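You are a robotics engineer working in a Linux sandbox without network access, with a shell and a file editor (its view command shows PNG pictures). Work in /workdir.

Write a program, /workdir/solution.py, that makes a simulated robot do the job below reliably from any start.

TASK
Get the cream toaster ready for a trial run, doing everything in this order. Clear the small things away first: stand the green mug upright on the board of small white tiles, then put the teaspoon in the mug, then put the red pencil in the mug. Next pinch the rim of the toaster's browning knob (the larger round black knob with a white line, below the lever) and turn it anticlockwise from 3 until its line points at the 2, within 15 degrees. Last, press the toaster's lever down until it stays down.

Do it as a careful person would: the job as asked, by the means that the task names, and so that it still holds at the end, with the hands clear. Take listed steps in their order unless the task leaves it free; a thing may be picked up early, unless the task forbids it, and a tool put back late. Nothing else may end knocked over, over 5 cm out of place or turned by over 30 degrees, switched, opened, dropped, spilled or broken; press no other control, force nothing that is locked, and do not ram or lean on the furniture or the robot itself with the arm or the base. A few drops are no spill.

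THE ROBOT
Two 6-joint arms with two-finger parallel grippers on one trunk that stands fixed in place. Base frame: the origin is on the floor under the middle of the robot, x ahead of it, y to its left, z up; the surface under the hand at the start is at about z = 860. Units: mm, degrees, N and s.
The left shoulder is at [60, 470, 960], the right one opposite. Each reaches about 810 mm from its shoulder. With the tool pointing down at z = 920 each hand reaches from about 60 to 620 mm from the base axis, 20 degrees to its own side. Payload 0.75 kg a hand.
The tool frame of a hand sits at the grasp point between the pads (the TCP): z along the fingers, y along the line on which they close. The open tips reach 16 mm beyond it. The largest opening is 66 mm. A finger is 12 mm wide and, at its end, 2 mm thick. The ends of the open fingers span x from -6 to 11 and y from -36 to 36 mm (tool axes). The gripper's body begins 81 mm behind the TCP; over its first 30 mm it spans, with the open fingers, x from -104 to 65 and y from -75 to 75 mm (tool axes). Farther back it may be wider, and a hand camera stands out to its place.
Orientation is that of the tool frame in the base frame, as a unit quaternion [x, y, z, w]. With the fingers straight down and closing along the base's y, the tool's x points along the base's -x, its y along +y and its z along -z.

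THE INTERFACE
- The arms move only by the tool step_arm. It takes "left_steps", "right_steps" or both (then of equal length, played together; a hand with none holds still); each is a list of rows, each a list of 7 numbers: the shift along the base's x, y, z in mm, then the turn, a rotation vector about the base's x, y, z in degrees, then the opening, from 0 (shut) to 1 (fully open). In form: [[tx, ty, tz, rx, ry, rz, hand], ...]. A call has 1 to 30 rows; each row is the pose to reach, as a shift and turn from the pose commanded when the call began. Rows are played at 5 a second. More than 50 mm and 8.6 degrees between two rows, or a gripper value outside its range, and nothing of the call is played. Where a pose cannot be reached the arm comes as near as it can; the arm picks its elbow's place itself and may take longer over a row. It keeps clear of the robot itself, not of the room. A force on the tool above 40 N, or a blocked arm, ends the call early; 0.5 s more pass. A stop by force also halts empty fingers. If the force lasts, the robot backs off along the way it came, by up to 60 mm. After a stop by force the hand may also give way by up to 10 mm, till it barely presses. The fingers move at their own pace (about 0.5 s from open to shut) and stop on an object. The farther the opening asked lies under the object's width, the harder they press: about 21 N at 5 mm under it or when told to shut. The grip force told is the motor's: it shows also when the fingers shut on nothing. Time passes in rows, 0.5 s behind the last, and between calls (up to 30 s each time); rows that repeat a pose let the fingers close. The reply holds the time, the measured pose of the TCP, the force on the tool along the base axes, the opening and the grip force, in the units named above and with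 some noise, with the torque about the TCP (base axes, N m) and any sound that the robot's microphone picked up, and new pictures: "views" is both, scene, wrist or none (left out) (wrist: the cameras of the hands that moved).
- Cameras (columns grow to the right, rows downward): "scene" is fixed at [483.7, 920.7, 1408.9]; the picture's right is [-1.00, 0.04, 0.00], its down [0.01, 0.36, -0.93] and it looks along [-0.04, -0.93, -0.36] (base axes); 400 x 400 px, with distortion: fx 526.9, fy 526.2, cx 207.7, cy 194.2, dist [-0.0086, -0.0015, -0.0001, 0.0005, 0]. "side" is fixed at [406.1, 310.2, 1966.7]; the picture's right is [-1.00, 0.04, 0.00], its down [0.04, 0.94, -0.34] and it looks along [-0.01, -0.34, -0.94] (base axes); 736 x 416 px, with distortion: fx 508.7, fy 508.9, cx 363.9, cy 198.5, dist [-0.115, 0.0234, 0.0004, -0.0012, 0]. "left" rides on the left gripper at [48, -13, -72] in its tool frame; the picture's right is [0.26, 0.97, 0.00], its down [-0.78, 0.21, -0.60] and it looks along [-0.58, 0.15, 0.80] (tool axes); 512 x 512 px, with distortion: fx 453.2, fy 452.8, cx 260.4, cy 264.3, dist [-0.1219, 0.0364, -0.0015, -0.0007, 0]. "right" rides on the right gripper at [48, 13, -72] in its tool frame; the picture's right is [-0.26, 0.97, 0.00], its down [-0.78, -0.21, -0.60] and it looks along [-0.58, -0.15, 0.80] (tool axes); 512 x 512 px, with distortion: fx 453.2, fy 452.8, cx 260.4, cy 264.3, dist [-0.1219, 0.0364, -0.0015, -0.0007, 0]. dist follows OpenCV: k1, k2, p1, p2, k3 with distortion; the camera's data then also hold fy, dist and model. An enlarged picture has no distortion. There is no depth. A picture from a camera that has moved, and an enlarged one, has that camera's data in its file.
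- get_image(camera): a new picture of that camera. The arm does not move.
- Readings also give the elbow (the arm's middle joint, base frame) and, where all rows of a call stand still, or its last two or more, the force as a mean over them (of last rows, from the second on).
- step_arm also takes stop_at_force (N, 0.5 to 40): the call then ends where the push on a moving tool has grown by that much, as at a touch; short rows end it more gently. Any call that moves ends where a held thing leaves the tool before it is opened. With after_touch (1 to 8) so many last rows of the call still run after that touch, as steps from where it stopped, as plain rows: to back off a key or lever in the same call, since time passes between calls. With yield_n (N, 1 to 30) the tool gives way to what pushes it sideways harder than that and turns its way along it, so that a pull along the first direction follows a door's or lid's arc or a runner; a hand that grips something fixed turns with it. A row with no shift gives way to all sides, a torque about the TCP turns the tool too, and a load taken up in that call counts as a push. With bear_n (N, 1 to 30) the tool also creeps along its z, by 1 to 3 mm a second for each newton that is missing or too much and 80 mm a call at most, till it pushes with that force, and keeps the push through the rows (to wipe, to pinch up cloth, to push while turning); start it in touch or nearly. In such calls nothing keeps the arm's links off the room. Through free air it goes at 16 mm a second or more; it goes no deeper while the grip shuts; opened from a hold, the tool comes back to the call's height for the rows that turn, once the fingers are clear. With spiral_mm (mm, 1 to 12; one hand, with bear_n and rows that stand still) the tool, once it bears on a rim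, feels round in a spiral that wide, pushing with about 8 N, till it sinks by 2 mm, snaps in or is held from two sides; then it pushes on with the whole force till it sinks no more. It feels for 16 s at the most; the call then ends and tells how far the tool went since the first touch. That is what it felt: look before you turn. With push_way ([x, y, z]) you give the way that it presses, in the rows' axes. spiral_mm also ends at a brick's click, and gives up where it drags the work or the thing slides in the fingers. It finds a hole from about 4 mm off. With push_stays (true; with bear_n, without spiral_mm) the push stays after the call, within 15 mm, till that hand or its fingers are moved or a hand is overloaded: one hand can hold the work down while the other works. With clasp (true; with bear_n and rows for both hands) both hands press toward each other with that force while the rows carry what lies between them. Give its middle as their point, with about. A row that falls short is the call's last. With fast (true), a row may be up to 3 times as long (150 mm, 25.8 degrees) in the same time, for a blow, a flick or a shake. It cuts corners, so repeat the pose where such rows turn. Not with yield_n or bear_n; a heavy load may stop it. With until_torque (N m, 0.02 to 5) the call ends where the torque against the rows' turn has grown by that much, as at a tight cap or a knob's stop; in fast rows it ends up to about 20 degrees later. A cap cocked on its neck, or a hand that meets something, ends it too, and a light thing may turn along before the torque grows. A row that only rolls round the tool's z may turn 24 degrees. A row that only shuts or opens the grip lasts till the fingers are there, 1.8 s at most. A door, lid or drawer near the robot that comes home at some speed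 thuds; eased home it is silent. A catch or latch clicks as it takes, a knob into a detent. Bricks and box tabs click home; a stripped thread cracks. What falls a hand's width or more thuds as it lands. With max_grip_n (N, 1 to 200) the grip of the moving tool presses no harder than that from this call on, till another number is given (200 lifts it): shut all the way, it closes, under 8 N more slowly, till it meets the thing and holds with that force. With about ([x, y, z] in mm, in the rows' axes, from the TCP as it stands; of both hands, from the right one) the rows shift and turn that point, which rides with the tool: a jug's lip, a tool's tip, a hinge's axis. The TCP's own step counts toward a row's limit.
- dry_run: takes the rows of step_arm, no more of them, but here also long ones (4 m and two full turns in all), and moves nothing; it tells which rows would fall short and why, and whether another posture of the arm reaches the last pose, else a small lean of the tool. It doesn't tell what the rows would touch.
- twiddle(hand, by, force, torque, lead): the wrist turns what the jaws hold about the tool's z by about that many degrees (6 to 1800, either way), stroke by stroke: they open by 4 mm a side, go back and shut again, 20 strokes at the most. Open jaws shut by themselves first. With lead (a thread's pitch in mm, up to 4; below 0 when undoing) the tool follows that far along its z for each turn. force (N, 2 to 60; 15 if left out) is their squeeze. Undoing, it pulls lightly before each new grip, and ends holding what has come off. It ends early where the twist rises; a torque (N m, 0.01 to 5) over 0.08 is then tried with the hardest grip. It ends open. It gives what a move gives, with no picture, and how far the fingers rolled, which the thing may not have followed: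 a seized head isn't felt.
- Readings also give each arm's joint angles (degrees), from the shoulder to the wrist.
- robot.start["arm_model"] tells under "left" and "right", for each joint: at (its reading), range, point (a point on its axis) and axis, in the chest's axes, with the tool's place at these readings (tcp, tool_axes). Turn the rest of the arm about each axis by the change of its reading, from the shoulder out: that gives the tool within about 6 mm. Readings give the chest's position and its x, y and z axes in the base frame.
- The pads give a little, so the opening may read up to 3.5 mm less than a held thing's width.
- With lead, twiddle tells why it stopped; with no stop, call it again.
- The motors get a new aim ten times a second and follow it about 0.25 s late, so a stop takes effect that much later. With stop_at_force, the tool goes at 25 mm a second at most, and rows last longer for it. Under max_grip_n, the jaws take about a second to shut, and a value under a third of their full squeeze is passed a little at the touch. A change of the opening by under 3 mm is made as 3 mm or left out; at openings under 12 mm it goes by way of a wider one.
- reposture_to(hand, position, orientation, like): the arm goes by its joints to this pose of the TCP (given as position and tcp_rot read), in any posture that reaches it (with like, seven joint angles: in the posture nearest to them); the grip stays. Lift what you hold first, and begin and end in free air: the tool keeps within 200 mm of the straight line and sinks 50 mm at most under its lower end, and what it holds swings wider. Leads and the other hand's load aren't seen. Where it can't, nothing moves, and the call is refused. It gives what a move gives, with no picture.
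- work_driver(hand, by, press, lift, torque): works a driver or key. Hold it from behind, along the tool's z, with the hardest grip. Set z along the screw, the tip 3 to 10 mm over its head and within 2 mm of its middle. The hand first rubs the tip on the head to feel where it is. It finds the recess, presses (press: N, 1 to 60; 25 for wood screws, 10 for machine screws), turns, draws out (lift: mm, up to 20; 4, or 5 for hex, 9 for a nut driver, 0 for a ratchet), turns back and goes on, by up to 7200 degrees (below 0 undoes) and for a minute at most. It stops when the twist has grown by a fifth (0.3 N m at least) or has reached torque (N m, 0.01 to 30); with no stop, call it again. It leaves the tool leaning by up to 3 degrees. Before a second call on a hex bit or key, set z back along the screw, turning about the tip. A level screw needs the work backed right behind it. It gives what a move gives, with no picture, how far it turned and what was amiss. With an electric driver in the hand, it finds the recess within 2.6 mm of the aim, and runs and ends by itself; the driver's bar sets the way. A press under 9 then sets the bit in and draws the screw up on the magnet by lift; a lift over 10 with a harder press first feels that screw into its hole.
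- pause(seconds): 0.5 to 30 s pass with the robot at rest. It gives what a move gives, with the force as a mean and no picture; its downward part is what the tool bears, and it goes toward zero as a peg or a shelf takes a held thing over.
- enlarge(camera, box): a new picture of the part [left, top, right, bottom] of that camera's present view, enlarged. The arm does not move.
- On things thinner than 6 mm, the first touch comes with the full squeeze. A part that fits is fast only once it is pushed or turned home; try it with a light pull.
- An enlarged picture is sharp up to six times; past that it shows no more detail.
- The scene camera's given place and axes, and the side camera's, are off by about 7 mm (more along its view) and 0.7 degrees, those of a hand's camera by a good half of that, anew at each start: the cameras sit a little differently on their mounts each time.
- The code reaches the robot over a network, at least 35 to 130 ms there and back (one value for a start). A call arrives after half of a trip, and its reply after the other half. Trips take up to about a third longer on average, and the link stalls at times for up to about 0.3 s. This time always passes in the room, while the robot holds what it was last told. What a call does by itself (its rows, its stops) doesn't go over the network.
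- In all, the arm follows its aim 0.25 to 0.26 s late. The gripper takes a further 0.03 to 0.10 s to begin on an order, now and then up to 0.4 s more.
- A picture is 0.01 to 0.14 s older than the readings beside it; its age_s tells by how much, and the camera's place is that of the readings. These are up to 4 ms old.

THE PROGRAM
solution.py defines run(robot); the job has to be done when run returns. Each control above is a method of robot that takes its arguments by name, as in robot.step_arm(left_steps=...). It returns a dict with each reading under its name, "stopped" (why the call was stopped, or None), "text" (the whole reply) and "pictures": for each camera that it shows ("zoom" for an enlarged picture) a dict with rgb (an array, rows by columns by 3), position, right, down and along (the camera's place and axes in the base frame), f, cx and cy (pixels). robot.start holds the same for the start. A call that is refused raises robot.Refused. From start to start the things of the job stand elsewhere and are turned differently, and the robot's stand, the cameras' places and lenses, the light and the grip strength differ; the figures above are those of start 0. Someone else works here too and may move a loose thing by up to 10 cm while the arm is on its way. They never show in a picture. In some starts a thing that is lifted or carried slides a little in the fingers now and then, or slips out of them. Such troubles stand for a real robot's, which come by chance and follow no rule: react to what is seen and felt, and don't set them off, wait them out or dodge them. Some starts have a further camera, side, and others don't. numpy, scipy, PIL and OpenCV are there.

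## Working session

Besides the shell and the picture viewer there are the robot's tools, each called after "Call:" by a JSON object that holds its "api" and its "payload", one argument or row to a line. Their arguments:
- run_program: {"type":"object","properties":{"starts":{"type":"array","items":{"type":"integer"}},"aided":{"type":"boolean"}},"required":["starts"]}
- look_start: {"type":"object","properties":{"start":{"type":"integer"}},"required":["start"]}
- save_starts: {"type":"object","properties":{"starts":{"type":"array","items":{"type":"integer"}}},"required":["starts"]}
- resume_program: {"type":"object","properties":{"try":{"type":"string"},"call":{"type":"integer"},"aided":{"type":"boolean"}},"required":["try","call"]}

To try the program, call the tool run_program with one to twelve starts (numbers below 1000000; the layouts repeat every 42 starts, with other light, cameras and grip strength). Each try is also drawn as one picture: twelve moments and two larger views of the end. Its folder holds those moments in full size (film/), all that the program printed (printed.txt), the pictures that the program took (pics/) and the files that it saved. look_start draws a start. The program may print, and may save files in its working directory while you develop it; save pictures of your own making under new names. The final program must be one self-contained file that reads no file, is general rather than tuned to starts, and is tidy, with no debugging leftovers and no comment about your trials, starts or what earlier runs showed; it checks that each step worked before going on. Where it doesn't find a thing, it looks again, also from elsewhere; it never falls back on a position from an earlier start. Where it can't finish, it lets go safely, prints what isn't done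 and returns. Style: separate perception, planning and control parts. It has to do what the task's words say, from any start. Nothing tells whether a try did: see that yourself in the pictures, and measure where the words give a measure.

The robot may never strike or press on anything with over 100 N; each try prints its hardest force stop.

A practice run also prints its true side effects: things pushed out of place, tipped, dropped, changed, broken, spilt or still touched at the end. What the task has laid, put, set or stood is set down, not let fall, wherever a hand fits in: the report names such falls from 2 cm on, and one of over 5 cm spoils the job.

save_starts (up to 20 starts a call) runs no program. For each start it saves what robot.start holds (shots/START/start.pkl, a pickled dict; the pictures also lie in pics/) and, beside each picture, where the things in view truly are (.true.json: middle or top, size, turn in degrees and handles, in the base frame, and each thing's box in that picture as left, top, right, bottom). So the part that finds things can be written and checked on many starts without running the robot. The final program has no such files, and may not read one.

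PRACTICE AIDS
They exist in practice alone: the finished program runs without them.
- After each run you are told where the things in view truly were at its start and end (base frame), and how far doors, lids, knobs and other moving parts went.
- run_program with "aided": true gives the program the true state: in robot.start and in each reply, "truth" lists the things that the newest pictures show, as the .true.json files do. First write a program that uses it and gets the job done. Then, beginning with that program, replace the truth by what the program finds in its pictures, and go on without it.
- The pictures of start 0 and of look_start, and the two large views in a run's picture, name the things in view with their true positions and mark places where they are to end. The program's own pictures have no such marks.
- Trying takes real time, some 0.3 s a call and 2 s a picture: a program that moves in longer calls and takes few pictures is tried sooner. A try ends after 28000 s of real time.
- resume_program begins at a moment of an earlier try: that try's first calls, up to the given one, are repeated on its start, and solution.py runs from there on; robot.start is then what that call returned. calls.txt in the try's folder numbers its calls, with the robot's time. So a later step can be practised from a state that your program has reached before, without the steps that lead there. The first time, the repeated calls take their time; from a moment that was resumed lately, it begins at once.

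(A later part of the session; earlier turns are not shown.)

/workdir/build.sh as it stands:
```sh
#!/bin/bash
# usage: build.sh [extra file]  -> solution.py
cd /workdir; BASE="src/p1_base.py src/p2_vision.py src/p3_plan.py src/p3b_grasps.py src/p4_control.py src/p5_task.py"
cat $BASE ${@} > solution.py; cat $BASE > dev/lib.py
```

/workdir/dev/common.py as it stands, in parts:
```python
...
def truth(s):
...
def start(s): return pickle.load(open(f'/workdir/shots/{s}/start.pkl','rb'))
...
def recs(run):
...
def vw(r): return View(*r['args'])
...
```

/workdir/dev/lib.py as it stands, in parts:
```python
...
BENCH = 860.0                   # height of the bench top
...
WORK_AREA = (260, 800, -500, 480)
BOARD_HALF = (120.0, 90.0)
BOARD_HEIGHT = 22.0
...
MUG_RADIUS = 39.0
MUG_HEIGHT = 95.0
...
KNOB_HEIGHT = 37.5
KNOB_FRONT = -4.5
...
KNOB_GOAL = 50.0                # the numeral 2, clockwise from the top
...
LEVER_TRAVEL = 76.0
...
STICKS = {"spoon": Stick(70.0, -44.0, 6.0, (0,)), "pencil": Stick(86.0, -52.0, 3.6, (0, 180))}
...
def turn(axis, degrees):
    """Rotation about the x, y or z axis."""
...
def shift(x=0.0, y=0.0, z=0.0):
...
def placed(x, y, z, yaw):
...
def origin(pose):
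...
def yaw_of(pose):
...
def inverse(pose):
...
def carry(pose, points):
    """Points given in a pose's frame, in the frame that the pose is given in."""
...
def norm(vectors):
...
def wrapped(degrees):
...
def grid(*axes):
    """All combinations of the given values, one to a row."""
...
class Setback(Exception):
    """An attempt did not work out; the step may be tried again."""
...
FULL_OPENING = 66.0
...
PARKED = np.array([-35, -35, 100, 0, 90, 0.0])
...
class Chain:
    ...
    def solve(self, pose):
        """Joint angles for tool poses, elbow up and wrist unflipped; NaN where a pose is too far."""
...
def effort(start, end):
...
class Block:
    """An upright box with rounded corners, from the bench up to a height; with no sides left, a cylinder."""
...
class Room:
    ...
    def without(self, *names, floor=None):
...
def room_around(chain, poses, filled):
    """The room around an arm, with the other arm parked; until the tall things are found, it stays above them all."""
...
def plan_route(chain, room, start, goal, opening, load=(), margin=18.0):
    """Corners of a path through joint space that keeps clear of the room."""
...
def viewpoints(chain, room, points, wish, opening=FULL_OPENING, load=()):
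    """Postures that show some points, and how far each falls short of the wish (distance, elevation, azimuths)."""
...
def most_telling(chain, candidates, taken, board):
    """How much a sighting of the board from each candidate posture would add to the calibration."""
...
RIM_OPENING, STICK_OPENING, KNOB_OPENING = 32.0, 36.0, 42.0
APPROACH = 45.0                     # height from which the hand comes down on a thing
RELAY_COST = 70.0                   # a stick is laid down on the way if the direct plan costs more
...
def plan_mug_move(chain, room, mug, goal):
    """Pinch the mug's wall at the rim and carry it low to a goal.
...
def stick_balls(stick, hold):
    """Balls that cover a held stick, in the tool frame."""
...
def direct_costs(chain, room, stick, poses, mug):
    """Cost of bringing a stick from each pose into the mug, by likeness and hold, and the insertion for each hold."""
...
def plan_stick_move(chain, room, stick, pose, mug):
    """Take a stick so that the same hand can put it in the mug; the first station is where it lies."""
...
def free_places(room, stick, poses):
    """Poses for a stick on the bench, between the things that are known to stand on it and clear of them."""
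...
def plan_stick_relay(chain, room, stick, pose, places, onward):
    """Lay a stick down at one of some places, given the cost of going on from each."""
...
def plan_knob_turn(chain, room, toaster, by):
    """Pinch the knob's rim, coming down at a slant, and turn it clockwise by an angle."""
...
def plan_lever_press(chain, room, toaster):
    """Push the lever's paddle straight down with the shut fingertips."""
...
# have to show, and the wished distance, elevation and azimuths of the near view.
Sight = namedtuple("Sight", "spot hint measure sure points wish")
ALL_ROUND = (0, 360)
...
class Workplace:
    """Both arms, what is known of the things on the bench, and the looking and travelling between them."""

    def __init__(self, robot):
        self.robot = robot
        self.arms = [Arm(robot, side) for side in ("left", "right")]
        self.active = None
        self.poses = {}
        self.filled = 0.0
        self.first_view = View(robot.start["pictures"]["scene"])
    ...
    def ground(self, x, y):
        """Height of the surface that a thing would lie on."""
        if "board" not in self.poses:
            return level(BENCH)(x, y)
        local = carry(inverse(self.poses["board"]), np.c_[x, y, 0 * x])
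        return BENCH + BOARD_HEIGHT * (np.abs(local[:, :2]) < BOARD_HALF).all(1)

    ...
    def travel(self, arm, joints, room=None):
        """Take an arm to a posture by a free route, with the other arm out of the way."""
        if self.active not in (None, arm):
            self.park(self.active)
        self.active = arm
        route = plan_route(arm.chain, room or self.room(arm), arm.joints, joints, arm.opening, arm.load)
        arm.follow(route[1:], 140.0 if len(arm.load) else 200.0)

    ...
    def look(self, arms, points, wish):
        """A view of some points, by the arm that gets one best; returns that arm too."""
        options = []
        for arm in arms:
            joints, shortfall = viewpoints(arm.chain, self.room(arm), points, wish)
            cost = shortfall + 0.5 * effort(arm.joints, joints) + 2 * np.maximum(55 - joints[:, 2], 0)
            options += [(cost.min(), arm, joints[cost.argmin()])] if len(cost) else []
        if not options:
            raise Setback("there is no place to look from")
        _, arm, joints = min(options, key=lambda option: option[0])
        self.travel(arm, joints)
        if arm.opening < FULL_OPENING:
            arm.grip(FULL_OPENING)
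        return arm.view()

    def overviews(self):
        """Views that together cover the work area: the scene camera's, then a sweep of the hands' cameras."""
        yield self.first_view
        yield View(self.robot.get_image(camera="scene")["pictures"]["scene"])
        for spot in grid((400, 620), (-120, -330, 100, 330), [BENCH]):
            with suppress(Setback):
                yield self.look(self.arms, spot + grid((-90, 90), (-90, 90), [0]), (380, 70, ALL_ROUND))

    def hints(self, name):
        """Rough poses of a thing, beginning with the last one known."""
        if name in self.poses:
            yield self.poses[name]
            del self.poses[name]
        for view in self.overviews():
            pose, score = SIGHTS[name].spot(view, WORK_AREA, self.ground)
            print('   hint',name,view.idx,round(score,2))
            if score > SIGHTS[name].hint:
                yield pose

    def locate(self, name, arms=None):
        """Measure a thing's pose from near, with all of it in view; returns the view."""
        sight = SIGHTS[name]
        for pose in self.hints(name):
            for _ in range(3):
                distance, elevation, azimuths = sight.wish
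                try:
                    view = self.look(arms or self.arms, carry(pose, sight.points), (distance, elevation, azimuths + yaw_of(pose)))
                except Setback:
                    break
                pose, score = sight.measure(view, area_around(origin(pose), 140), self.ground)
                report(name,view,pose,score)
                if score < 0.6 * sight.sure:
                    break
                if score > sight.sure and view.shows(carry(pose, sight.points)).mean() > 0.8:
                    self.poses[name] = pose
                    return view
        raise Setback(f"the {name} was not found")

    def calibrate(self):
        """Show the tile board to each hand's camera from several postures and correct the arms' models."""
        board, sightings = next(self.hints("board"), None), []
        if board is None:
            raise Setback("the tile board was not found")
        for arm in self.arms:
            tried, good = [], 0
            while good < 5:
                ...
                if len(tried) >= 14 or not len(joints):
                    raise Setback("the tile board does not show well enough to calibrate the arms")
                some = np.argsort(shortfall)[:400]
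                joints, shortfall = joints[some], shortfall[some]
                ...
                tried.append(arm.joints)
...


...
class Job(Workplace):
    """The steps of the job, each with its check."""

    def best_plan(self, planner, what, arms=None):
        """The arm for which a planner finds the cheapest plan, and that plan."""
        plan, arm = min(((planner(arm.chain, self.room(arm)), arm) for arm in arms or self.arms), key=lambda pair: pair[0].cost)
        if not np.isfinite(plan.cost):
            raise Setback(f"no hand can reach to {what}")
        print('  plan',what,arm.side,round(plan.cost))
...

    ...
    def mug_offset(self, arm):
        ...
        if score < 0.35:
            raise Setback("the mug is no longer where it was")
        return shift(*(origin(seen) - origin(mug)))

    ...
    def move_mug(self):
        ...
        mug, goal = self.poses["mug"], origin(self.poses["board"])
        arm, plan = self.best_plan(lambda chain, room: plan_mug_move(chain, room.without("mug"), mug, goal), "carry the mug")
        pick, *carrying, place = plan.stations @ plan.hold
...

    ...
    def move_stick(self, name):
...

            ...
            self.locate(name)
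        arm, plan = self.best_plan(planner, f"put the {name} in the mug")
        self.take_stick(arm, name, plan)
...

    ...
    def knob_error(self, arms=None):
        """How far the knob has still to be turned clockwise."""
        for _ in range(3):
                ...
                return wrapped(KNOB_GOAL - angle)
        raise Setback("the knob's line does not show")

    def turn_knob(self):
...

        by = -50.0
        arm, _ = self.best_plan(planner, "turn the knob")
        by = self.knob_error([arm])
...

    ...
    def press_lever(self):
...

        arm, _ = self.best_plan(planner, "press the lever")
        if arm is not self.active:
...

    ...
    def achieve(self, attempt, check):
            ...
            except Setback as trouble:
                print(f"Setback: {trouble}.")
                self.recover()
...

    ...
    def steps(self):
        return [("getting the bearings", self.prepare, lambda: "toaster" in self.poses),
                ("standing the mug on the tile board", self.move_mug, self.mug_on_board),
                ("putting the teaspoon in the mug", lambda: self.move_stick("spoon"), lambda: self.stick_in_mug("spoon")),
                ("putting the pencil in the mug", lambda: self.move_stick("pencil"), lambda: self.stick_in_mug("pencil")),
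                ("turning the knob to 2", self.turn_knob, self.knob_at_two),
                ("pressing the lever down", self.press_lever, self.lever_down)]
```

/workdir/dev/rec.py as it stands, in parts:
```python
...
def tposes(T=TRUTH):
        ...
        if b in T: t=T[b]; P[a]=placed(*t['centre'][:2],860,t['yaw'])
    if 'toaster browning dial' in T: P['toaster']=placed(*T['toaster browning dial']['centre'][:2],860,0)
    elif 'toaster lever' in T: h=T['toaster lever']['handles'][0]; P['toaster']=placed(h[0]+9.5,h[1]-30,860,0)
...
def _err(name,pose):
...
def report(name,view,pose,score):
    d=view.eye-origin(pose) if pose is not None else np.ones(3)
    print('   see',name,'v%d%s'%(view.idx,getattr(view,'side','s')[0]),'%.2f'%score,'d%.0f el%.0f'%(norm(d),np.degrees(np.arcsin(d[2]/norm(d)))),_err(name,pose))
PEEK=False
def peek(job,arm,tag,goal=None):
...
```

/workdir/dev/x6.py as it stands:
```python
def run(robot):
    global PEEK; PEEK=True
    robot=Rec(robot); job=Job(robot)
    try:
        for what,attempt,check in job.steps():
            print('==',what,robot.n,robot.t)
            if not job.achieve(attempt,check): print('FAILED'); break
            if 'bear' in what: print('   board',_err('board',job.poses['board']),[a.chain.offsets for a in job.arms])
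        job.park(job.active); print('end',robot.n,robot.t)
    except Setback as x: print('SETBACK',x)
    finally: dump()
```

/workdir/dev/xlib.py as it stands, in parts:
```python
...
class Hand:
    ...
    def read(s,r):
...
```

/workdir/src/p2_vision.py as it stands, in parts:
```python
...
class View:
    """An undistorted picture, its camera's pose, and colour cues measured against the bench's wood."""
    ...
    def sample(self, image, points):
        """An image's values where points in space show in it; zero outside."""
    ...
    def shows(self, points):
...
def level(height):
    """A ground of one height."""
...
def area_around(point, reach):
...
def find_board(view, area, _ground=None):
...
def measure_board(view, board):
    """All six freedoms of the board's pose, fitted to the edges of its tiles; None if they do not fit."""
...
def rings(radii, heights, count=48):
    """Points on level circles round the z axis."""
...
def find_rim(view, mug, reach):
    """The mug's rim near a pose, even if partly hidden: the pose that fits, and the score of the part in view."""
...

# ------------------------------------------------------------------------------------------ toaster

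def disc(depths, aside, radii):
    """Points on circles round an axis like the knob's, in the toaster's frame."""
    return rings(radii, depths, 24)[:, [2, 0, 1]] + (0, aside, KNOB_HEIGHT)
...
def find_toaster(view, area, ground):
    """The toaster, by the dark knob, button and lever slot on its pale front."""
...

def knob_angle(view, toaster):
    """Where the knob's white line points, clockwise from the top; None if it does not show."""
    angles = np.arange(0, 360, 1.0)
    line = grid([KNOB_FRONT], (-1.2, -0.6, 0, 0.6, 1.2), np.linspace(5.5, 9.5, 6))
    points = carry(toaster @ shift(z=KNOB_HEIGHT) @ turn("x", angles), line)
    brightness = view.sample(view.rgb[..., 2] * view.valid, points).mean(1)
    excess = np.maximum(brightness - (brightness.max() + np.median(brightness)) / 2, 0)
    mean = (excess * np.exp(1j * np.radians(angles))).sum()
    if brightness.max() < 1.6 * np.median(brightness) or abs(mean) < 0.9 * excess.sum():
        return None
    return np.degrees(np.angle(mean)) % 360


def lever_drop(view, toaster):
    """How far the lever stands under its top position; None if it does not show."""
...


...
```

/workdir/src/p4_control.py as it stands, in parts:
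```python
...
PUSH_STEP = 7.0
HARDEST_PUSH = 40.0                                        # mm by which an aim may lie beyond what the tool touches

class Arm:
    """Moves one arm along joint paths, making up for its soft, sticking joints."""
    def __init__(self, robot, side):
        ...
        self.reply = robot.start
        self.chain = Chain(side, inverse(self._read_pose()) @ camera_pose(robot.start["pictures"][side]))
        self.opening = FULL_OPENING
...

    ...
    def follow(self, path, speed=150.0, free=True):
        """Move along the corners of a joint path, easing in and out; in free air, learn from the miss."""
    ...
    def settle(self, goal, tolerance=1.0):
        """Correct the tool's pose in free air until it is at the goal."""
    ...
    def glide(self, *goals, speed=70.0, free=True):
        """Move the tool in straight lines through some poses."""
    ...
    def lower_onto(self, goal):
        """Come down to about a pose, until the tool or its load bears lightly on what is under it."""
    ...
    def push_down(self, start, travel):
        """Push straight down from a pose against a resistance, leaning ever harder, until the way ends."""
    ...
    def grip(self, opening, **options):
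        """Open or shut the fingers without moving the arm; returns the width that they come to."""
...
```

View /workdir/v/a.png

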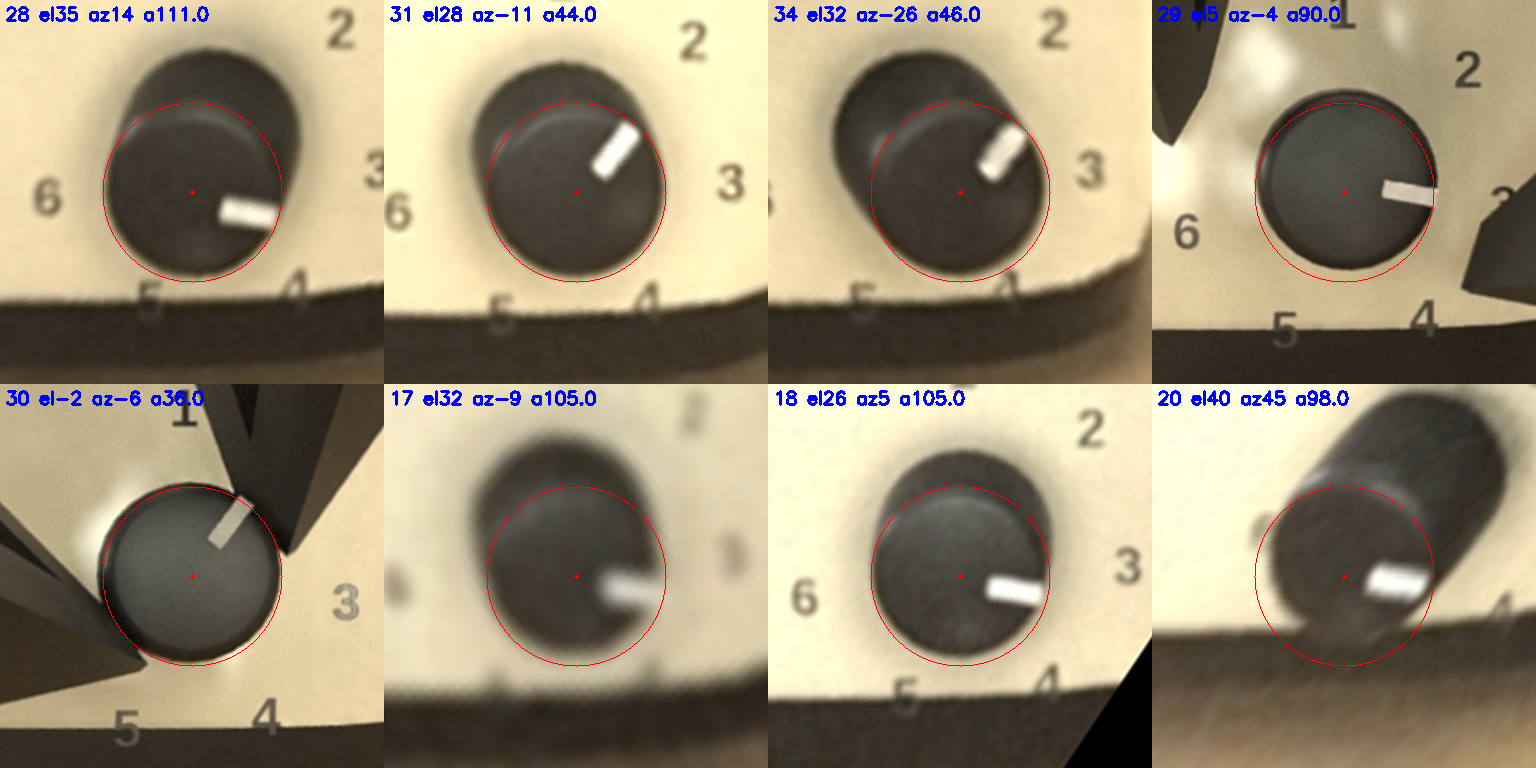

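```bash
cd /workdir && python - <<'E'
p='src/p2_vision.py'; s=open(p).read()
old=s[s.index('def knob_angle('):s.index('def lever_drop')]
new='''def knob_angle(view, toaster):
    """Where the knob's white line points, clockwise from the top; None if it does not show."""
    angle, aside, up = grid(np.arange(0, 360, 2), np.arange(-2, 2.1, 0.5), np.arange(-2, 2.1, 0.5)).T
    poses = toaster @ shift(KNOB_FRONT - 1.5, aside, KNOB_HEIGHT + up) @ turn("x", angle)
    line = grid([0], (-0.7, 0, 0.7), np.linspace(5.2, 9.8, 8))
    flanks = np.vstack([grid([0], (-2.1, 2.1), np.linspace(4.5, 9, 8)), grid([0], (-1, 0, 1), (2, 3.2))])
    light = cv2.GaussianBlur(view.rgb[..., 2], (0, 0), 0.6) * view.valid
    bright, dark = view.sample(light, carry(poses, line)).mean(1), view.sample(light, carry(poses, flanks))
    best = ((bright - 0.7 * dark.mean(1) - 0.3 * dark.max(1)) * (1 - 0.02 * (aside ** 2 + up ** 2))).argmax()
    return angle[best] if bright[best] > 1.4 * dark[best].mean() else None


'''
s=s.replace(old,new)
s=s.replace('''

# ------------------------------------------------------------------------------------------ toaster
''','''

def bare(view, points):
    """Whether points on the bench show plain wood."""
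    return view.shows(points) & (np.max([view.sample(view.cues[cue], points) for cue in ("grey", "green", "red")], 0) < 0.6)


# ------------------------------------------------------------------------------------------ toaster
''')
open(p,'w').write(s)

p='src/p4_control.py'; s=open(p).read()
s=s.replace('HARDEST_PUSH = 40.0','HARDEST_PUSH = 65.0')
open(p,'w').write(s)
E
cat > src/p5_task.py <<'E'


# ======================================================================================================
# Looking and travelling
# ======================================================================================================

# How a thing is spotted from afar and measured from near: finder and least score for each, the points that
# have to show, and the wished distance, elevation and azimuths of the near view.
Sight = namedtuple("Sight", "spot hint measure sure points wish")
ALL_ROUND = (0, 360)
TOASTER_POINTS = np.array([(-5, -15, 24), (-5, -15, 52), (-5, 15, 24), (0, 68, 37), (0, 30, 80), (0, 30, 120), (-16, 30, 162)])
SIGHTS = {
    "board": Sight(find_board, 0.5, find_board, 0.5, grid((-110, 0, 110), (-80, 0, 80), [0]), (320, 68, ALL_ROUND)),
    "mug": Sight(find_mug, 0.42, find_mug, 0.48, rings([46], (45, MUG_HEIGHT), 8), (240, 62, ALL_ROUND)),
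    "spoon": Sight(find_spoon, 0.3, find_spoon, 0.52, grid(np.linspace(-78, 78, 9), (-8, 8), [0]), (250, 80, ALL_ROUND)),
    "pencil": Sight(find_pencil, 0.1, find_pencil, 0.55, grid(np.linspace(-92, 92, 9), (-4, 4), [0]), (270, 80, ALL_ROUND)),
    "toaster": Sight(find_toaster_top, 0.55, find_toaster, 0.5, TOASTER_POINTS, (240, 25, (-25, 25))),
}


class Workplace:
    """Both arms, what is known of the things on the bench, and the looking and travelling between them."""

    def __init__(self, robot):
        self.robot = robot
        self.arms = [Arm(robot, side) for side in ("left", "right")]
        self.active = None
        self.poses = {}
        self.guesses = {}
        self.filled = 0.0       # how far things stick out of the mug
        self.first_view = View(robot.start["pictures"]["scene"])

    def room(self, arm):
        return room_around(arm.chain, self.poses, self.filled)

    def ground(self, x, y):
        """Height of the surface that a thing would lie on."""
        if "board" not in self.poses:
            return level(BENCH)(x, y)
        local = carry(inverse(self.poses["board"]), np.c_[x, y, 0 * x])
        return BENCH + BOARD_HEIGHT * (np.abs(local[:, :2]) < BOARD_HALF).all(1)

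    def doubt(self, name, guess=None):
        """Stop trusting a thing's pose, and keep it or a better guess as the first place to look."""
        last = self.poses.pop(name, None)
        self.guesses[name] = last if guess is None else guess

    # -------------------------------------------------------------------------------------- travelling

    def travel(self, arm, joints, room=None):
        """Take an arm to a posture by a free route, with the other arm out of the way."""
        if self.active not in (None, arm):
            self.park(self.active)
        self.active = arm
        route = plan_route(arm.chain, room or self.room(arm), arm.joints, joints, arm.opening, arm.load)
        arm.follow(route[1:], 150.0 if len(arm.load) else 200.0)

    def park(self, arm):
        arm.follow(plan_route(arm.chain, self.room(arm), arm.joints, PARKED, arm.opening)[1:], 230.0)
        self.active = None

    # -------------------------------------------------------------------------------------- looking

    def look(self, arms, points, wish, then=None):
        """A view of some points by the arm that gets one best, on its way to the next posture if that is given."""
        options = []
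        for arm in arms:
            opening = arm.width if len(arm.load) else FULL_OPENING
            joints, shortfall = viewpoints(arm.chain, self.room(arm), points, wish, opening, arm.load)
            way = effort(arm.joints, joints) + (0 if then is None else effort(joints, then))
            cost = shortfall + 0.5 * way + 2 * np.maximum(55 - joints[:, 2], 0)
            options += [(cost.min(), arm, joints[cost.argmin()])] if len(cost) else []
        if not options:
            raise Setback("there is no place to look from")
        _, arm, joints = min(options, key=lambda option: option[0])
        self.travel(arm, joints)
        if arm.opening < FULL_OPENING and not len(arm.load):
            arm.grip(FULL_OPENING)
        return arm.view()

    def overviews(self):
        """Views that together cover the work area: the scene camera's, then a sweep of the hands' cameras."""
        yield self.first_view
        yield View(self.robot.get_image(camera="scene")["pictures"]["scene"])
        for spot in grid((400, 620), (-120, -330, 100, 330), [BENCH]):
            with suppress(Setback):
                yield self.look(self.arms, spot + grid((-90, 90), (-90, 90), [0]), (380, 70, ALL_ROUND))

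    def hints(self, name):
        """Rough poses of a thing, beginning with the last one known."""
        last = self.poses.get(name, self.guesses.get(name))
        if last is not None:
            yield last
            self.doubt(name, last)
        for view in self.overviews():
            pose, score = SIGHTS[name].spot(view, WORK_AREA, self.ground)
            report('hint '+name,view,pose,score)
            if score > SIGHTS[name].hint:
                yield pose

    def locate(self, name, arms=None):
        """Measure a thing's pose from near, with all of it in view; returns the view."""
        sight = SIGHTS[name]
        distance, elevation, azimuths = sight.wish
        for pose in self.hints(name):
            for share_in_view in (0.99, 0.9, 0.75):
                try:
                    view = self.look(arms or self.arms, carry(pose, sight.points), (distance, elevation, azimuths + yaw_of(pose)))
                except Setback:
                    break
                pose, score = sight.measure(view, area_around(origin(pose), 140), self.ground)
                report(name,view,pose,score)
                if score < 0.6 * sight.sure:
                    break
                if score > sight.sure and view.shows(carry(pose, sight.points)).mean() > share_in_view:
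                    self.poses[name] = pose
                    return view
        raise Setback(f"the {name} was not found")

    def calibrate(self):
        """Show the tile board to each hand's camera from several postures and correct the arms' models."""
        sight, board, sightings = SIGHTS["board"], next(self.hints("board"), None), []
        if board is None:
            raise Setback("the tile board was not found")
        for arm in self.arms:
            tried, good = [], 0
            while good < 5:
                joints, shortfall = viewpoints(arm.chain, self.room(arm), carry(board, sight.points), sight.wish)
                if len(tried) >= 14 or not len(joints):
                    raise Setback("the tile board does not show well enough to calibrate the arms")
                some = np.argsort(shortfall)[:400]
                joints, shortfall = joints[some], shortfall[some]
                worth = most_telling(arm.chain, joints, tried, board) - shortfall / 50 - effort(arm.joints, joints) / 60
                self.travel(arm, joints[worth.argmax()])
                tried.append(arm.joints)
                view = arm.view()
                seen, score = find_board(view, area_around(origin(board), 130))
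                if score > 0.3:
                    seen = measure_board(view, seen @ turn("z", 180.0 * (abs(wrapped(yaw_of(seen) - yaw_of(board))) > 90)))
                if score > 0.3 and seen is not None:
                    sightings.append((arm.chain, arm.readings, inverse(view.pose) @ seen))
                    board, misfits = calibrate([each.chain for each in self.arms], sightings, board)
                    good = sum(s[0] is arm.chain and misfit < 4 for s, misfit in zip(sightings, misfits))
        self.poses["board"] = board


# ======================================================================================================
# The job
# ======================================================================================================

ATTEMPTS = 5
Held = namedtuple("Held", "name hold source")       # a thing in the hand, and the tool pose that took it


def raised(pose, height=APPROACH):
    return shift(z=height) @ pose


def backed(pose, distance):
    return pose @ shift(z=-distance)


class Job(Workplace):
    """The steps of the job, each with its check."""

    held = None

    def best_plan(self, planner, what, arms=None):
        """The arm for which a planner finds the cheapest plan, and that plan."""
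        plans = [(arm, planner(arm.chain, self.room(arm))) for arm in arms or self.arms]
        arm, plan = min(plans, key=lambda pair: pair[1].cost)
        if not np.isfinite(plan.cost):
            raise Setback(f"no hand can reach to {what}")
        print('  plan',what,arm.side,round(plan.cost),'tilt %.0f lean %.0f'%(np.degrees(np.arccos(-plan.hold[2,2])),np.degrees(np.arccos(min(1,plan.stations[0][2,2])))),arm.chain.solve(plan.stations[0]@plan.hold).round())
        return arm, plan

    def poise(self, arm, pose, opening):
        """Bring the hand exactly to a pose in free air."""
        self.travel(arm, arm.chain.solve(pose))
        arm.grip(opening)
        arm.settle(pose, 1.5)

    def pinch(self, arm, name, least, most):
        width = arm.grip(0.0)
        print('  width',width)
        if not least < width < most:
            raise Setback(f"the fingers did not get hold of the {name}")

    def let_go(self, arm, opening):
        arm.grip(opening)
        arm.load, self.held = (), None

    def mug_offset(self, view):
        """How far a view shows the mug from where it is thought to be."""
        mug = self.poses["mug"]
        seen, score = find_rim(view, mug, 14)
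        report('rim mug',view,seen,score)
        if score < 0.3:
            self.doubt("mug")
            raise Setback("the mug is no longer where it was")
        return shift(*(origin(seen) - origin(mug)))

    # -------------------------------------------------------------------------------------- mug

    def move_mug(self):
        self.locate("mug")
        mug, goal = self.poses["mug"], origin(self.poses["board"])
        arm, plan = self.best_plan(lambda chain, room: plan_mug_move(chain, room.without("mug"), mug, goal), "carry the mug")
        pick, lifted, *carrying, place = plan.stations @ plan.hold
        self.poise(arm, raised(pick), RIM_OPENING)
        offset = self.mug_offset(arm.view())
        arm.glide(raised(offset @ pick, 25), offset @ pick, speed=50.0)
        arm.settle(offset @ pick, 1.5)
        self.pinch(arm, "mug", 0.3, 18)
        arm.load = [(*carry(inverse(plan.hold), [(0, 0, MUG_HEIGHT / 2)])[0], 62)]
        self.held = Held("mug", plan.hold, offset @ pick)
        peek(self,arm,'gripped')
        arm.glide(offset @ lifted, *carrying, speed=110.0)
        peek(self,arm,'carried')
        arm.lower_onto(place)
        peek(self,arm,'down')
        self.let_go(arm, RIM_OPENING)
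        self.poses["mug"] = plan.stations[-1]
        arm.glide(raised(place))

    def mug_on_board(self):
        self.locate("mug")
        return norm(origin(self.poses["mug"]) - origin(self.poses["board"])) < 30

    # -------------------------------------------------------------------------------------- spoon and pencil

    def take_stick(self, arm, name, plan):
        pick = plan.stations[0] @ plan.hold
        self.poise(arm, raised(pick), STICK_OPENING)
        arm.lower_onto(pick)
        self.pinch(arm, name, 1.5, 13)
        arm.load, self.held = stick_balls(STICKS[name], plan.hold), Held(name, plan.hold, pick)
        arm.glide(raised(pick, 70))
        peek(self,arm,'lifted')

    def relay_stick(self, name):
        """Lay a stick down where a hand can take it in a hold that is fit for the mug."""
        stick, pose, mug = STICKS[name], self.poses[name], self.poses["mug"]
        places = free_places(self.room(self.arms[0]), stick, self.poses)
        onward = np.min([direct_costs(arm.chain, self.room(arm), stick, places, mug)[0] for arm in self.arms], (0, 2, 3))

        def planner(chain, room):
            return plan_stick_relay(chain, room, stick, pose, places, onward)

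        arm, plan = self.best_plan(planner, f"shift the {name}")
        footprint = grid(np.linspace(-stick.half, stick.half, 9), (-18, 0, 18), [0])
        view = self.look([arm], carry(plan.stations[-1], footprint), (340, 75, ALL_ROUND))
        points = carry(places, footprint)
        freed = Block(pose, (stick.half + 15, 25), BENCH + 1).distance(points) < 0
        onward[~(bare(view, points) | freed).all(1)] += 100
        arm, plan = self.best_plan(planner, f"shift the {name}")

        self.take_stick(arm, name, plan)
        place = plan.stations[-1] @ plan.hold
        self.travel(arm, arm.chain.solve(raised(place, 70)))
        arm.lower_onto(place)
        self.let_go(arm, STICK_OPENING)
        self.poses[name] = plan.stations[-1]
        arm.glide(raised(place))

    def move_stick(self, name):
        def planner(chain, room):
            return plan_stick_move(chain, room, STICKS[name], self.poses[name], self.poses["mug"])

        self.locate(name)
        if min(planner(arm.chain, self.room(arm)).cost for arm in self.arms) > RELAY_COST:
            self.relay_stick(name)
            self.locate(name)
        arm, plan = self.best_plan(planner, f"put the {name} in the mug")
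        self.take_stick(arm, name, plan)
        way_in = plan.stations[1:] @ plan.hold
        rim = carry(self.poses["mug"], rings([MUG_RADIUS], [MUG_HEIGHT], 10))
        view = self.look([arm], rim, (240, 60, ALL_ROUND), then=arm.chain.solve(way_in[0]))
        above, halfway, inside = self.mug_offset(view) @ way_in
        self.travel(arm, arm.chain.solve(above))
        arm.settle(above, 2.5)
        peek(self,arm,'above',above)
        arm.glide(halfway, inside, speed=60.0, free=False)
        peek(self,arm,'inside',inside)
        self.let_go(arm, 26.0)
        self.filled = 1.8 * STICKS[name].half - MUG_HEIGHT
        arm.glide(raised(backed(inside, 50), 25))

    def stick_in_mug(self, name):
        self.locate("mug")
        self.look([self.active], carry(self.poses["mug"], rings([55], [MUG_HEIGHT + 15], 10)), (250, 82, ALL_ROUND))
        return in_mug(name)

    # -------------------------------------------------------------------------------------- toaster

    def knob_error(self, arms=None):
        """How far the knob has still to be turned clockwise."""
        for _ in range(3):
            angle = knob_angle(self.locate("toaster", arms), self.poses["toaster"])
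            print('  knob',angle,TRUTH.get('toaster browning dial'))
            if angle is not None:
                return wrapped(KNOB_GOAL - angle)
        raise Setback("the knob's line does not show")

    def turn_knob(self):
        def planner(chain, room):
            return plan_knob_turn(chain, room.without("knobs", "lever", floor=BENCH), self.poses["toaster"], by)

        by = -50.0
        arm, _ = self.best_plan(planner, "turn the knob")
        by = self.knob_error([arm])
        _, plan = self.best_plan(planner, "turn the knob", [arm])
        start, *turning = plan.stations @ plan.hold
        self.poise(arm, raised(backed(start, 40)), KNOB_OPENING)
        arm.glide(backed(start, 35), backed(start, 10))
        arm.settle(backed(start, 10))
        arm.glide(start, speed=30.0, free=False)
        self.pinch(arm, "knob", 17, 26)
        arm.glide(*turning, speed=50.0, free=False)
        arm.grip(KNOB_OPENING)
        arm.glide(backed(turning[-1], 35), raised(backed(turning[-1], 40)))

    def knob_at_two(self):
        return abs(self.knob_error()) < 8

    def press_lever(self):
        def planner(chain, room):
            return plan_lever_press(chain, room.without("lever"), self.poses["toaster"])

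        arm, _ = self.best_plan(planner, "press the lever")
        if arm is not self.active:
            self.locate("toaster", [arm])
        _, plan = self.best_plan(planner, "press the lever", [arm])
        above, touch = plan.stations[:2] @ plan.hold
        self.poise(arm, backed(above, 30), 0.0)
        arm.glide(above, raised(touch, 5))
        arm.settle(raised(touch, 5))
        arm.push_down(touch, LEVER_TRAVEL)
        arm.glide(raised(touch, 30 - LEVER_TRAVEL), backed(above, 30), free=False)

    def lever_down(self):
        drop = lever_drop(self.locate("toaster"), self.poses["toaster"])
        print('  lever',drop)
        return drop is not None and drop > 0.8 * LEVER_TRAVEL

    # -------------------------------------------------------------------------------------- the whole

    def recover(self):
        """Free the hand that was at work; what it still holds goes back to where it came from."""
        arm = self.active
        if arm is None:
            return
        if self.held is not None:
            name, hold, source = self.held
            if arm.width > 1.0:
                room = self.room(arm).without("mug", "handle") if name == "mug" else None
                with suppress(Setback):
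                    self.travel(arm, arm.chain.solve(raised(source, 60)), room)
                    arm.lower_onto(source)
            x, y, _ = origin(arm.pose @ inverse(hold))
            self.doubt(name, placed(x, y, self.ground(x, y)[0], yaw_of(arm.pose @ inverse(hold))))
        with suppress(Setback):
            self.let_go(arm, max(arm.opening, RIM_OPENING))
            arm.glide(raised(backed(arm.pose, 20)), free=False)

    def achieve(self, attempt, check):
        """Try a step until its check passes."""
        for _ in range(ATTEMPTS):
            try:
                attempt()
            except Setback as trouble:
                print(f"Setback: {trouble}.")
                self.recover()
            with suppress(Setback):
                if check():
                    return True
        return False

    def prepare(self):
        for arm in self.arms:
            self.park(arm)
        self.calibrate()
        self.locate("toaster")

    def steps(self):
        return [("getting the bearings", self.prepare, lambda: "toaster" in self.poses),
                ("standing the mug on the tile board", self.move_mug, self.mug_on_board),
                ("putting the teaspoon in the mug", lambda: self.move_stick("spoon"), lambda: self.stick_in_mug("spoon")),
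                ("putting the pencil in the mug", lambda: self.move_stick("pencil"), lambda: self.stick_in_mug("pencil")),
                ("turning the knob to 2", self.turn_knob, self.knob_at_two),
                ("pressing the lever down", self.press_lever, self.lever_down)]
E
cd dev; python - <<'E'
s=open('rec.py').read()
s=s.replace("_err(name,pose))\nPEEK","_err(name.split()[-1],pose))\nPEEK")
s+='''
import builtins as _b
_LOG=open('log.txt','w')
def print(*a,**k):
    _b.print(*a,file=_LOG,**k); _LOG.flush()
    if a and str(a[0]).startswith(('Setback','FAILED','Not done','end')): _b.print(*a,**k)
def in_mug(name):
    t=TRUTH['teaspoon' if name=='spoon' else name]; m=origin(tposes()['mug']); d=np.array(t['centre'])-m
    print('  in mug?',name,d,t.get('tilt')); return norm(d[:2])<35 and d[2]>45
'''
open('rec.py','w').write(s)
E
cd ..; ./build.sh dev/rec.py dev/x6.py; cd dev; python m4.py; python - <<'E'
from common import *
for run,idx in (('013_start18',(11,28,31,34)),('008_start0',(17,18,20)),('010_start6',(11,)),('009_start6',(11,)),('010_start18',(11,))):
    R=recs(run); P=tposes(truth(int(run.split('start')[1])))
    for i in idx:
        v=vw(R[i]); t,sc=find_toaster(v,area_around(origin(P['toaster']),30),level(860.)); print(run,i,knob_angle(v,t),lever_drop(v,t))
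E
```

```text
013_start18 11 96.0 1.137780698371918
013_start18 28 98.0 0.5236673733108593
013_start18 31 38.0 0.7025474542109874
013_start18 34 34.0 75.68377053454725
008_start0 17 98.0 1.7112514019979659
008_start0 18 98.0 3.637503116680662
008_start0 20 90.0 5.062400502069308
010_start6 11 98.0 1.6978422061113594
009_start6 11 98.0 1.7369287917665515
010_start18 11 108.0 1.1876826755684933
```

Call:
{"api": "run_program", "payload": {
  "starts": [18,6,5,0],
  "aided": true
}}

```text
start 18: the program ran to its end; ended at 549 s after 246 calls; force stops 2, the hardest at 40 N; side effects: none; picture: runs/014_start18/film.png
truly, at the start (base frame, mm): mug middle [613.0, 148.0, 907.0], turned -1.0 degrees; tile sample board middle [380.0, 250.0, 871.0], turned -90.0 degrees; teaspoon middle [344.0, -4.0, 867.0], turned -91.0 degrees; pencil middle [455.0, -239.0, 864.0], turned 76.0 degrees; toaster browning dial middle [511.0, -80.0, 898.0], turned to 100.0 degrees (shut 0.0, open 250.0); toaster lever middle [621.0, -50.0, 986.0], slid to -0.0 (shut 0.0, open 76.0); toaster cancel button middle [515.0, -20.0, 898.0], slid to -0.0 (shut 0.0, open 2.0)
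truly, at the end (base frame, mm): mug middle [386.0, 233.0, 930.0], turned -63.0 degrees; tile sample board middle [380.0, 250.0, 871.0], turned -90.0 degrees; teaspoon middle [381.0, 225.0, 955.0], turned 94.0 degrees; pencil middle [457.0, -249.0, 864.0], turned 76.0 degrees; toaster browning dial middle [511.0, -80.0, 898.0], turned to 100.0 degrees (shut 0.0, open 250.0); toaster lever middle [621.0, -50.0, 986.0], slid to -0.0 (shut 0.0, open 76.0); marked panel middle [380.0, 540.0, 875.0], turned -90.0 degrees; MDF panel middle [380.0, 830.0, 875.0], turned -90.0 degrees
truly, parts that move: toaster browning dial turns from 0 (shut) to 250 (open) degrees: 100 at the start, 100 to 100 on the way, 100 at the end; toaster lever slides from 0 (shut) to 76 (open) mm: -0 at the start, -0 to -0 on the way, -0 at the end; toaster cancel button slides from 0 (shut) to 2 (open) mm: -0 at the start, -0 to -0 on the way, -0 at the end; vacuum lifter plunger slides from 0 (shut) to 20 (open) mm: -0 at the start, -0 to -0 on the way, -0 at the end
Setback: the left arm was stopped: stopped in row 5 (left hand): the held thing left the tool; the commanded pose is now the measured one.
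Setback: something is in the way of the left arm.
Setback: the mug is no longer where it was.
Setback: the mug is no longer where it was.
Setback: the mug is no longer where it was.
Setback: the mug is no longer where it was.
Setback: the right arm was stopped: stopped in row 8 (right hand): the held thing left the tool; the commanded pose is now the measured one.
FAILED
end 246 548.5

start 6: the program ran to its end; ended at 416 s after 223 calls; force stops 9, the hardest at 40 N; side effects: none; picture: runs/014_start6/film.png
truly, at the start (base frame, mm): mug middle [602.0, 82.0, 907.0], turned 29.0 degrees; tile sample board middle [359.0, 217.0, 871.0], turned -88.0 degrees; teaspoon middle [438.0, 23.0, 867.0], turned 25.0 degrees; pencil middle [422.0, -166.0, 864.0], turned 47.0 degrees; toaster browning dial middle [552.0, -120.0, 898.0], turned to 100.0 degrees (shut 0.0, open 250.0); toaster lever middle [661.0, -90.0, 986.0], slid to -0.0 (shut 0.0, open 76.0); marked panel middle [420.0, 500.0, 875.0], turned -90.0 degrees; toaster cancel button middle [555.0, -60.0, 898.0], slid to -0.0 (shut 0.0, open 2.0)
truly, at the end (base frame, mm): mug middle [369.0, 198.0, 930.0], turned -45.0 degrees; tile sample board middle [359.0, 217.0, 871.0], turned -88.0 degrees; teaspoon middle [436.0, 24.0, 867.0], turned 20.0 degrees; pencil middle [422.0, -166.0, 864.0], turned 47.0 degrees; toaster browning dial middle [552.0, -120.0, 898.0], turned to 100.0 degrees (shut 0.0, open 250.0); toaster lever middle [661.0, -90.0, 986.0], slid to -0.0 (shut 0.0, open 76.0); marked panel middle [420.0, 500.0, 875.0], turned -90.0 degrees; MDF panel middle [420.0, 790.0, 875.0], turned -90.0 degrees
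truly, parts that move: toaster browning dial turns from 0 (shut) to 250 (open) degrees: 100 at the start, 100 to 100 on the way, 100 at the end; toaster lever slides from 0 (shut) to 76 (open) mm: -0 at the start, -0 to -0 on the way, -0 at the end; toaster cancel button slides from 0 (shut) to 2 (open) mm: -0 at the start, -0 to -0 on the way, -0 at the end; vacuum lifter plunger slides from 0 (shut) to 20 (open) mm: -0 at the start, -0 to -0 on the way, -0 at the end; vacuum release button slides from 0 (shut) to 4 (open) mm: -0 at the start, -0 to -0 on the way, -0 at the end
Setback: the mug is no longer where it was.
Setback: something is in the way of the left arm.
Setback: the mug is no longer where it was.
Setback: the mug is no longer where it was.
Setback: the left arm was stopped: stopped in row 6 (left hand): the held thing left the tool; the commanded pose is now the measured one.
Setback: the mug is no longer where it was.
Setback: the mug is no longer where it was.
FAILED
end 223 415.6

start 5: the program ran to its end; ended at 531 s after 246 calls; force stops 0; side effects: none; picture: runs/014_start5/film.png
truly, at the start (base frame, mm): mug middle [752.0, 201.0, 907.0], turned -81.0 degrees; tile sample board middle [433.0, 341.0, 871.0], turned -96.0 degrees; teaspoon middle [436.0, 68.0, 867.0], turned 20.0 degrees; pencil middle [448.0, -98.0, 864.0], turned 15.0 degrees; toaster lever middle [711.0, 34.0, 986.0], slid to -0.0 (shut 0.0, open 76.0); marked panel middle [470.0, 624.0, 875.0], turned -90.0 degrees
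truly, at the end (base frame, mm): mug middle [421.0, 329.0, 930.0], turned -135.0 degrees; tile sample board middle [433.0, 341.0, 871.0], turned -97.0 degrees; teaspoon middle [452.0, 354.0, 954.0], turned -139.0 degrees; pencil middle [514.0, 73.0, 864.0], turned 29.0 degrees; toaster lever middle [711.0, 34.0, 986.0], slid to -0.0 (shut 0.0, open 76.0); marked panel middle [470.0, 624.0, 875.0], turned -90.0 degrees
truly, parts that move: toaster lever slides from 0 (shut) to 76 (open) mm: -0 at the start, -0 to -0 on the way, -0 at the end; toaster browning dial turns from 0 (shut) to 250 (open) degrees: 100 at the start, 100 to 100 on the way, 100 at the end; toaster cancel button slides from 0 (shut) to 2 (open) mm: -0 at the start, -0 to -0 on the way, -0 at the end; vacuum lifter plunger slides from 0 (shut) to 20 (open) mm: -0 at the start, -0 to -0 on the way, -0 at the end; vacuum release button slides from 0 (shut) to 4 (open) mm: -0 at the start, -0 to -0 on the way, -0 at the end
Setback: the mug is no longer where it was.
Setback: the mug is no longer where it was.
Setback: the fingers did not get hold of the pencil.
Setback: the mug is no longer where it was.
Setback: the mug is no longer where it was.
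FAILED
end 246 530.7

start 0: the program ran to its end; ended at 212 s after 91 calls; force stops 0; side effects: none; picture: runs/014_start0/film.png
truly, at the start (base frame, mm): mug middle [608.0, -30.0, 907.0], turned -161.0 degrees; tile sample board middle [397.0, 157.0, 871.0], turned -178.0 degrees; teaspoon middle [337.0, -170.0, 867.0], turned 61.0 degrees; pencil middle [482.0, -306.0, 864.0], turned -5.0 degrees; toaster browning dial middle [551.0, -219.0, 898.0], turned to 100.0 degrees (shut 0.0, open 250.0); toaster lever middle [661.0, -189.0, 986.0], slid to -0.0 (shut 0.0, open 76.0); marked panel middle [420.0, 401.0, 875.0], turned -90.0 degrees; MDF panel middle [420.0, 691.0, 875.0], turned -90.0 degrees; toaster cancel button middle [555.0, -159.0, 898.0], slid to -0.0 (shut 0.0, open 2.0); sanding block middle [620.0, 540.0, 875.0], turned -90.0 degrees
truly, at the end (base frame, mm): mug middle [608.0, -30.0, 907.0], turned -161.0 degrees; tile sample board middle [397.0, 157.0, 871.0], turned -178.0 degrees; teaspoon middle [337.0, -170.0, 867.0], turned 61.0 degrees; pencil middle [482.0, -306.0, 864.0], turned -5.0 degrees; toaster browning dial middle [551.0, -219.0, 898.0], turned to 100.0 degrees (shut 0.0, open 250.0); toaster lever middle [661.0, -189.0, 986.0], slid to -0.0 (shut 0.0, open 76.0); marked panel middle [420.0, 401.0, 875.0], turned -90.0 degrees
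truly, parts that move: toaster browning dial turns from 0 (shut) to 250 (open) degrees: 100 at the start, 100 to 100 on the way, 100 at the end; toaster lever slides from 0 (shut) to 76 (open) mm: -0 at the start, -0 to -0 on the way, -0 at the end; toaster cancel button slides from 0 (shut) to 2 (open) mm: -0 at the start, -0 to -0 on the way, -0 at the end; vacuum lifter plunger slides from 0 (shut) to 20 (open) mm: -0 at the start, -0 to -0 on the way, -0 at the end
Setback: the mug is no longer where it was.
Setback: the mug is no longer where it was.
Setback: the mug is no longer where it was.
Setback: the mug is no longer where it was.
Setback: the mug is no longer where it was.
FAILED
end 91 211.7
```

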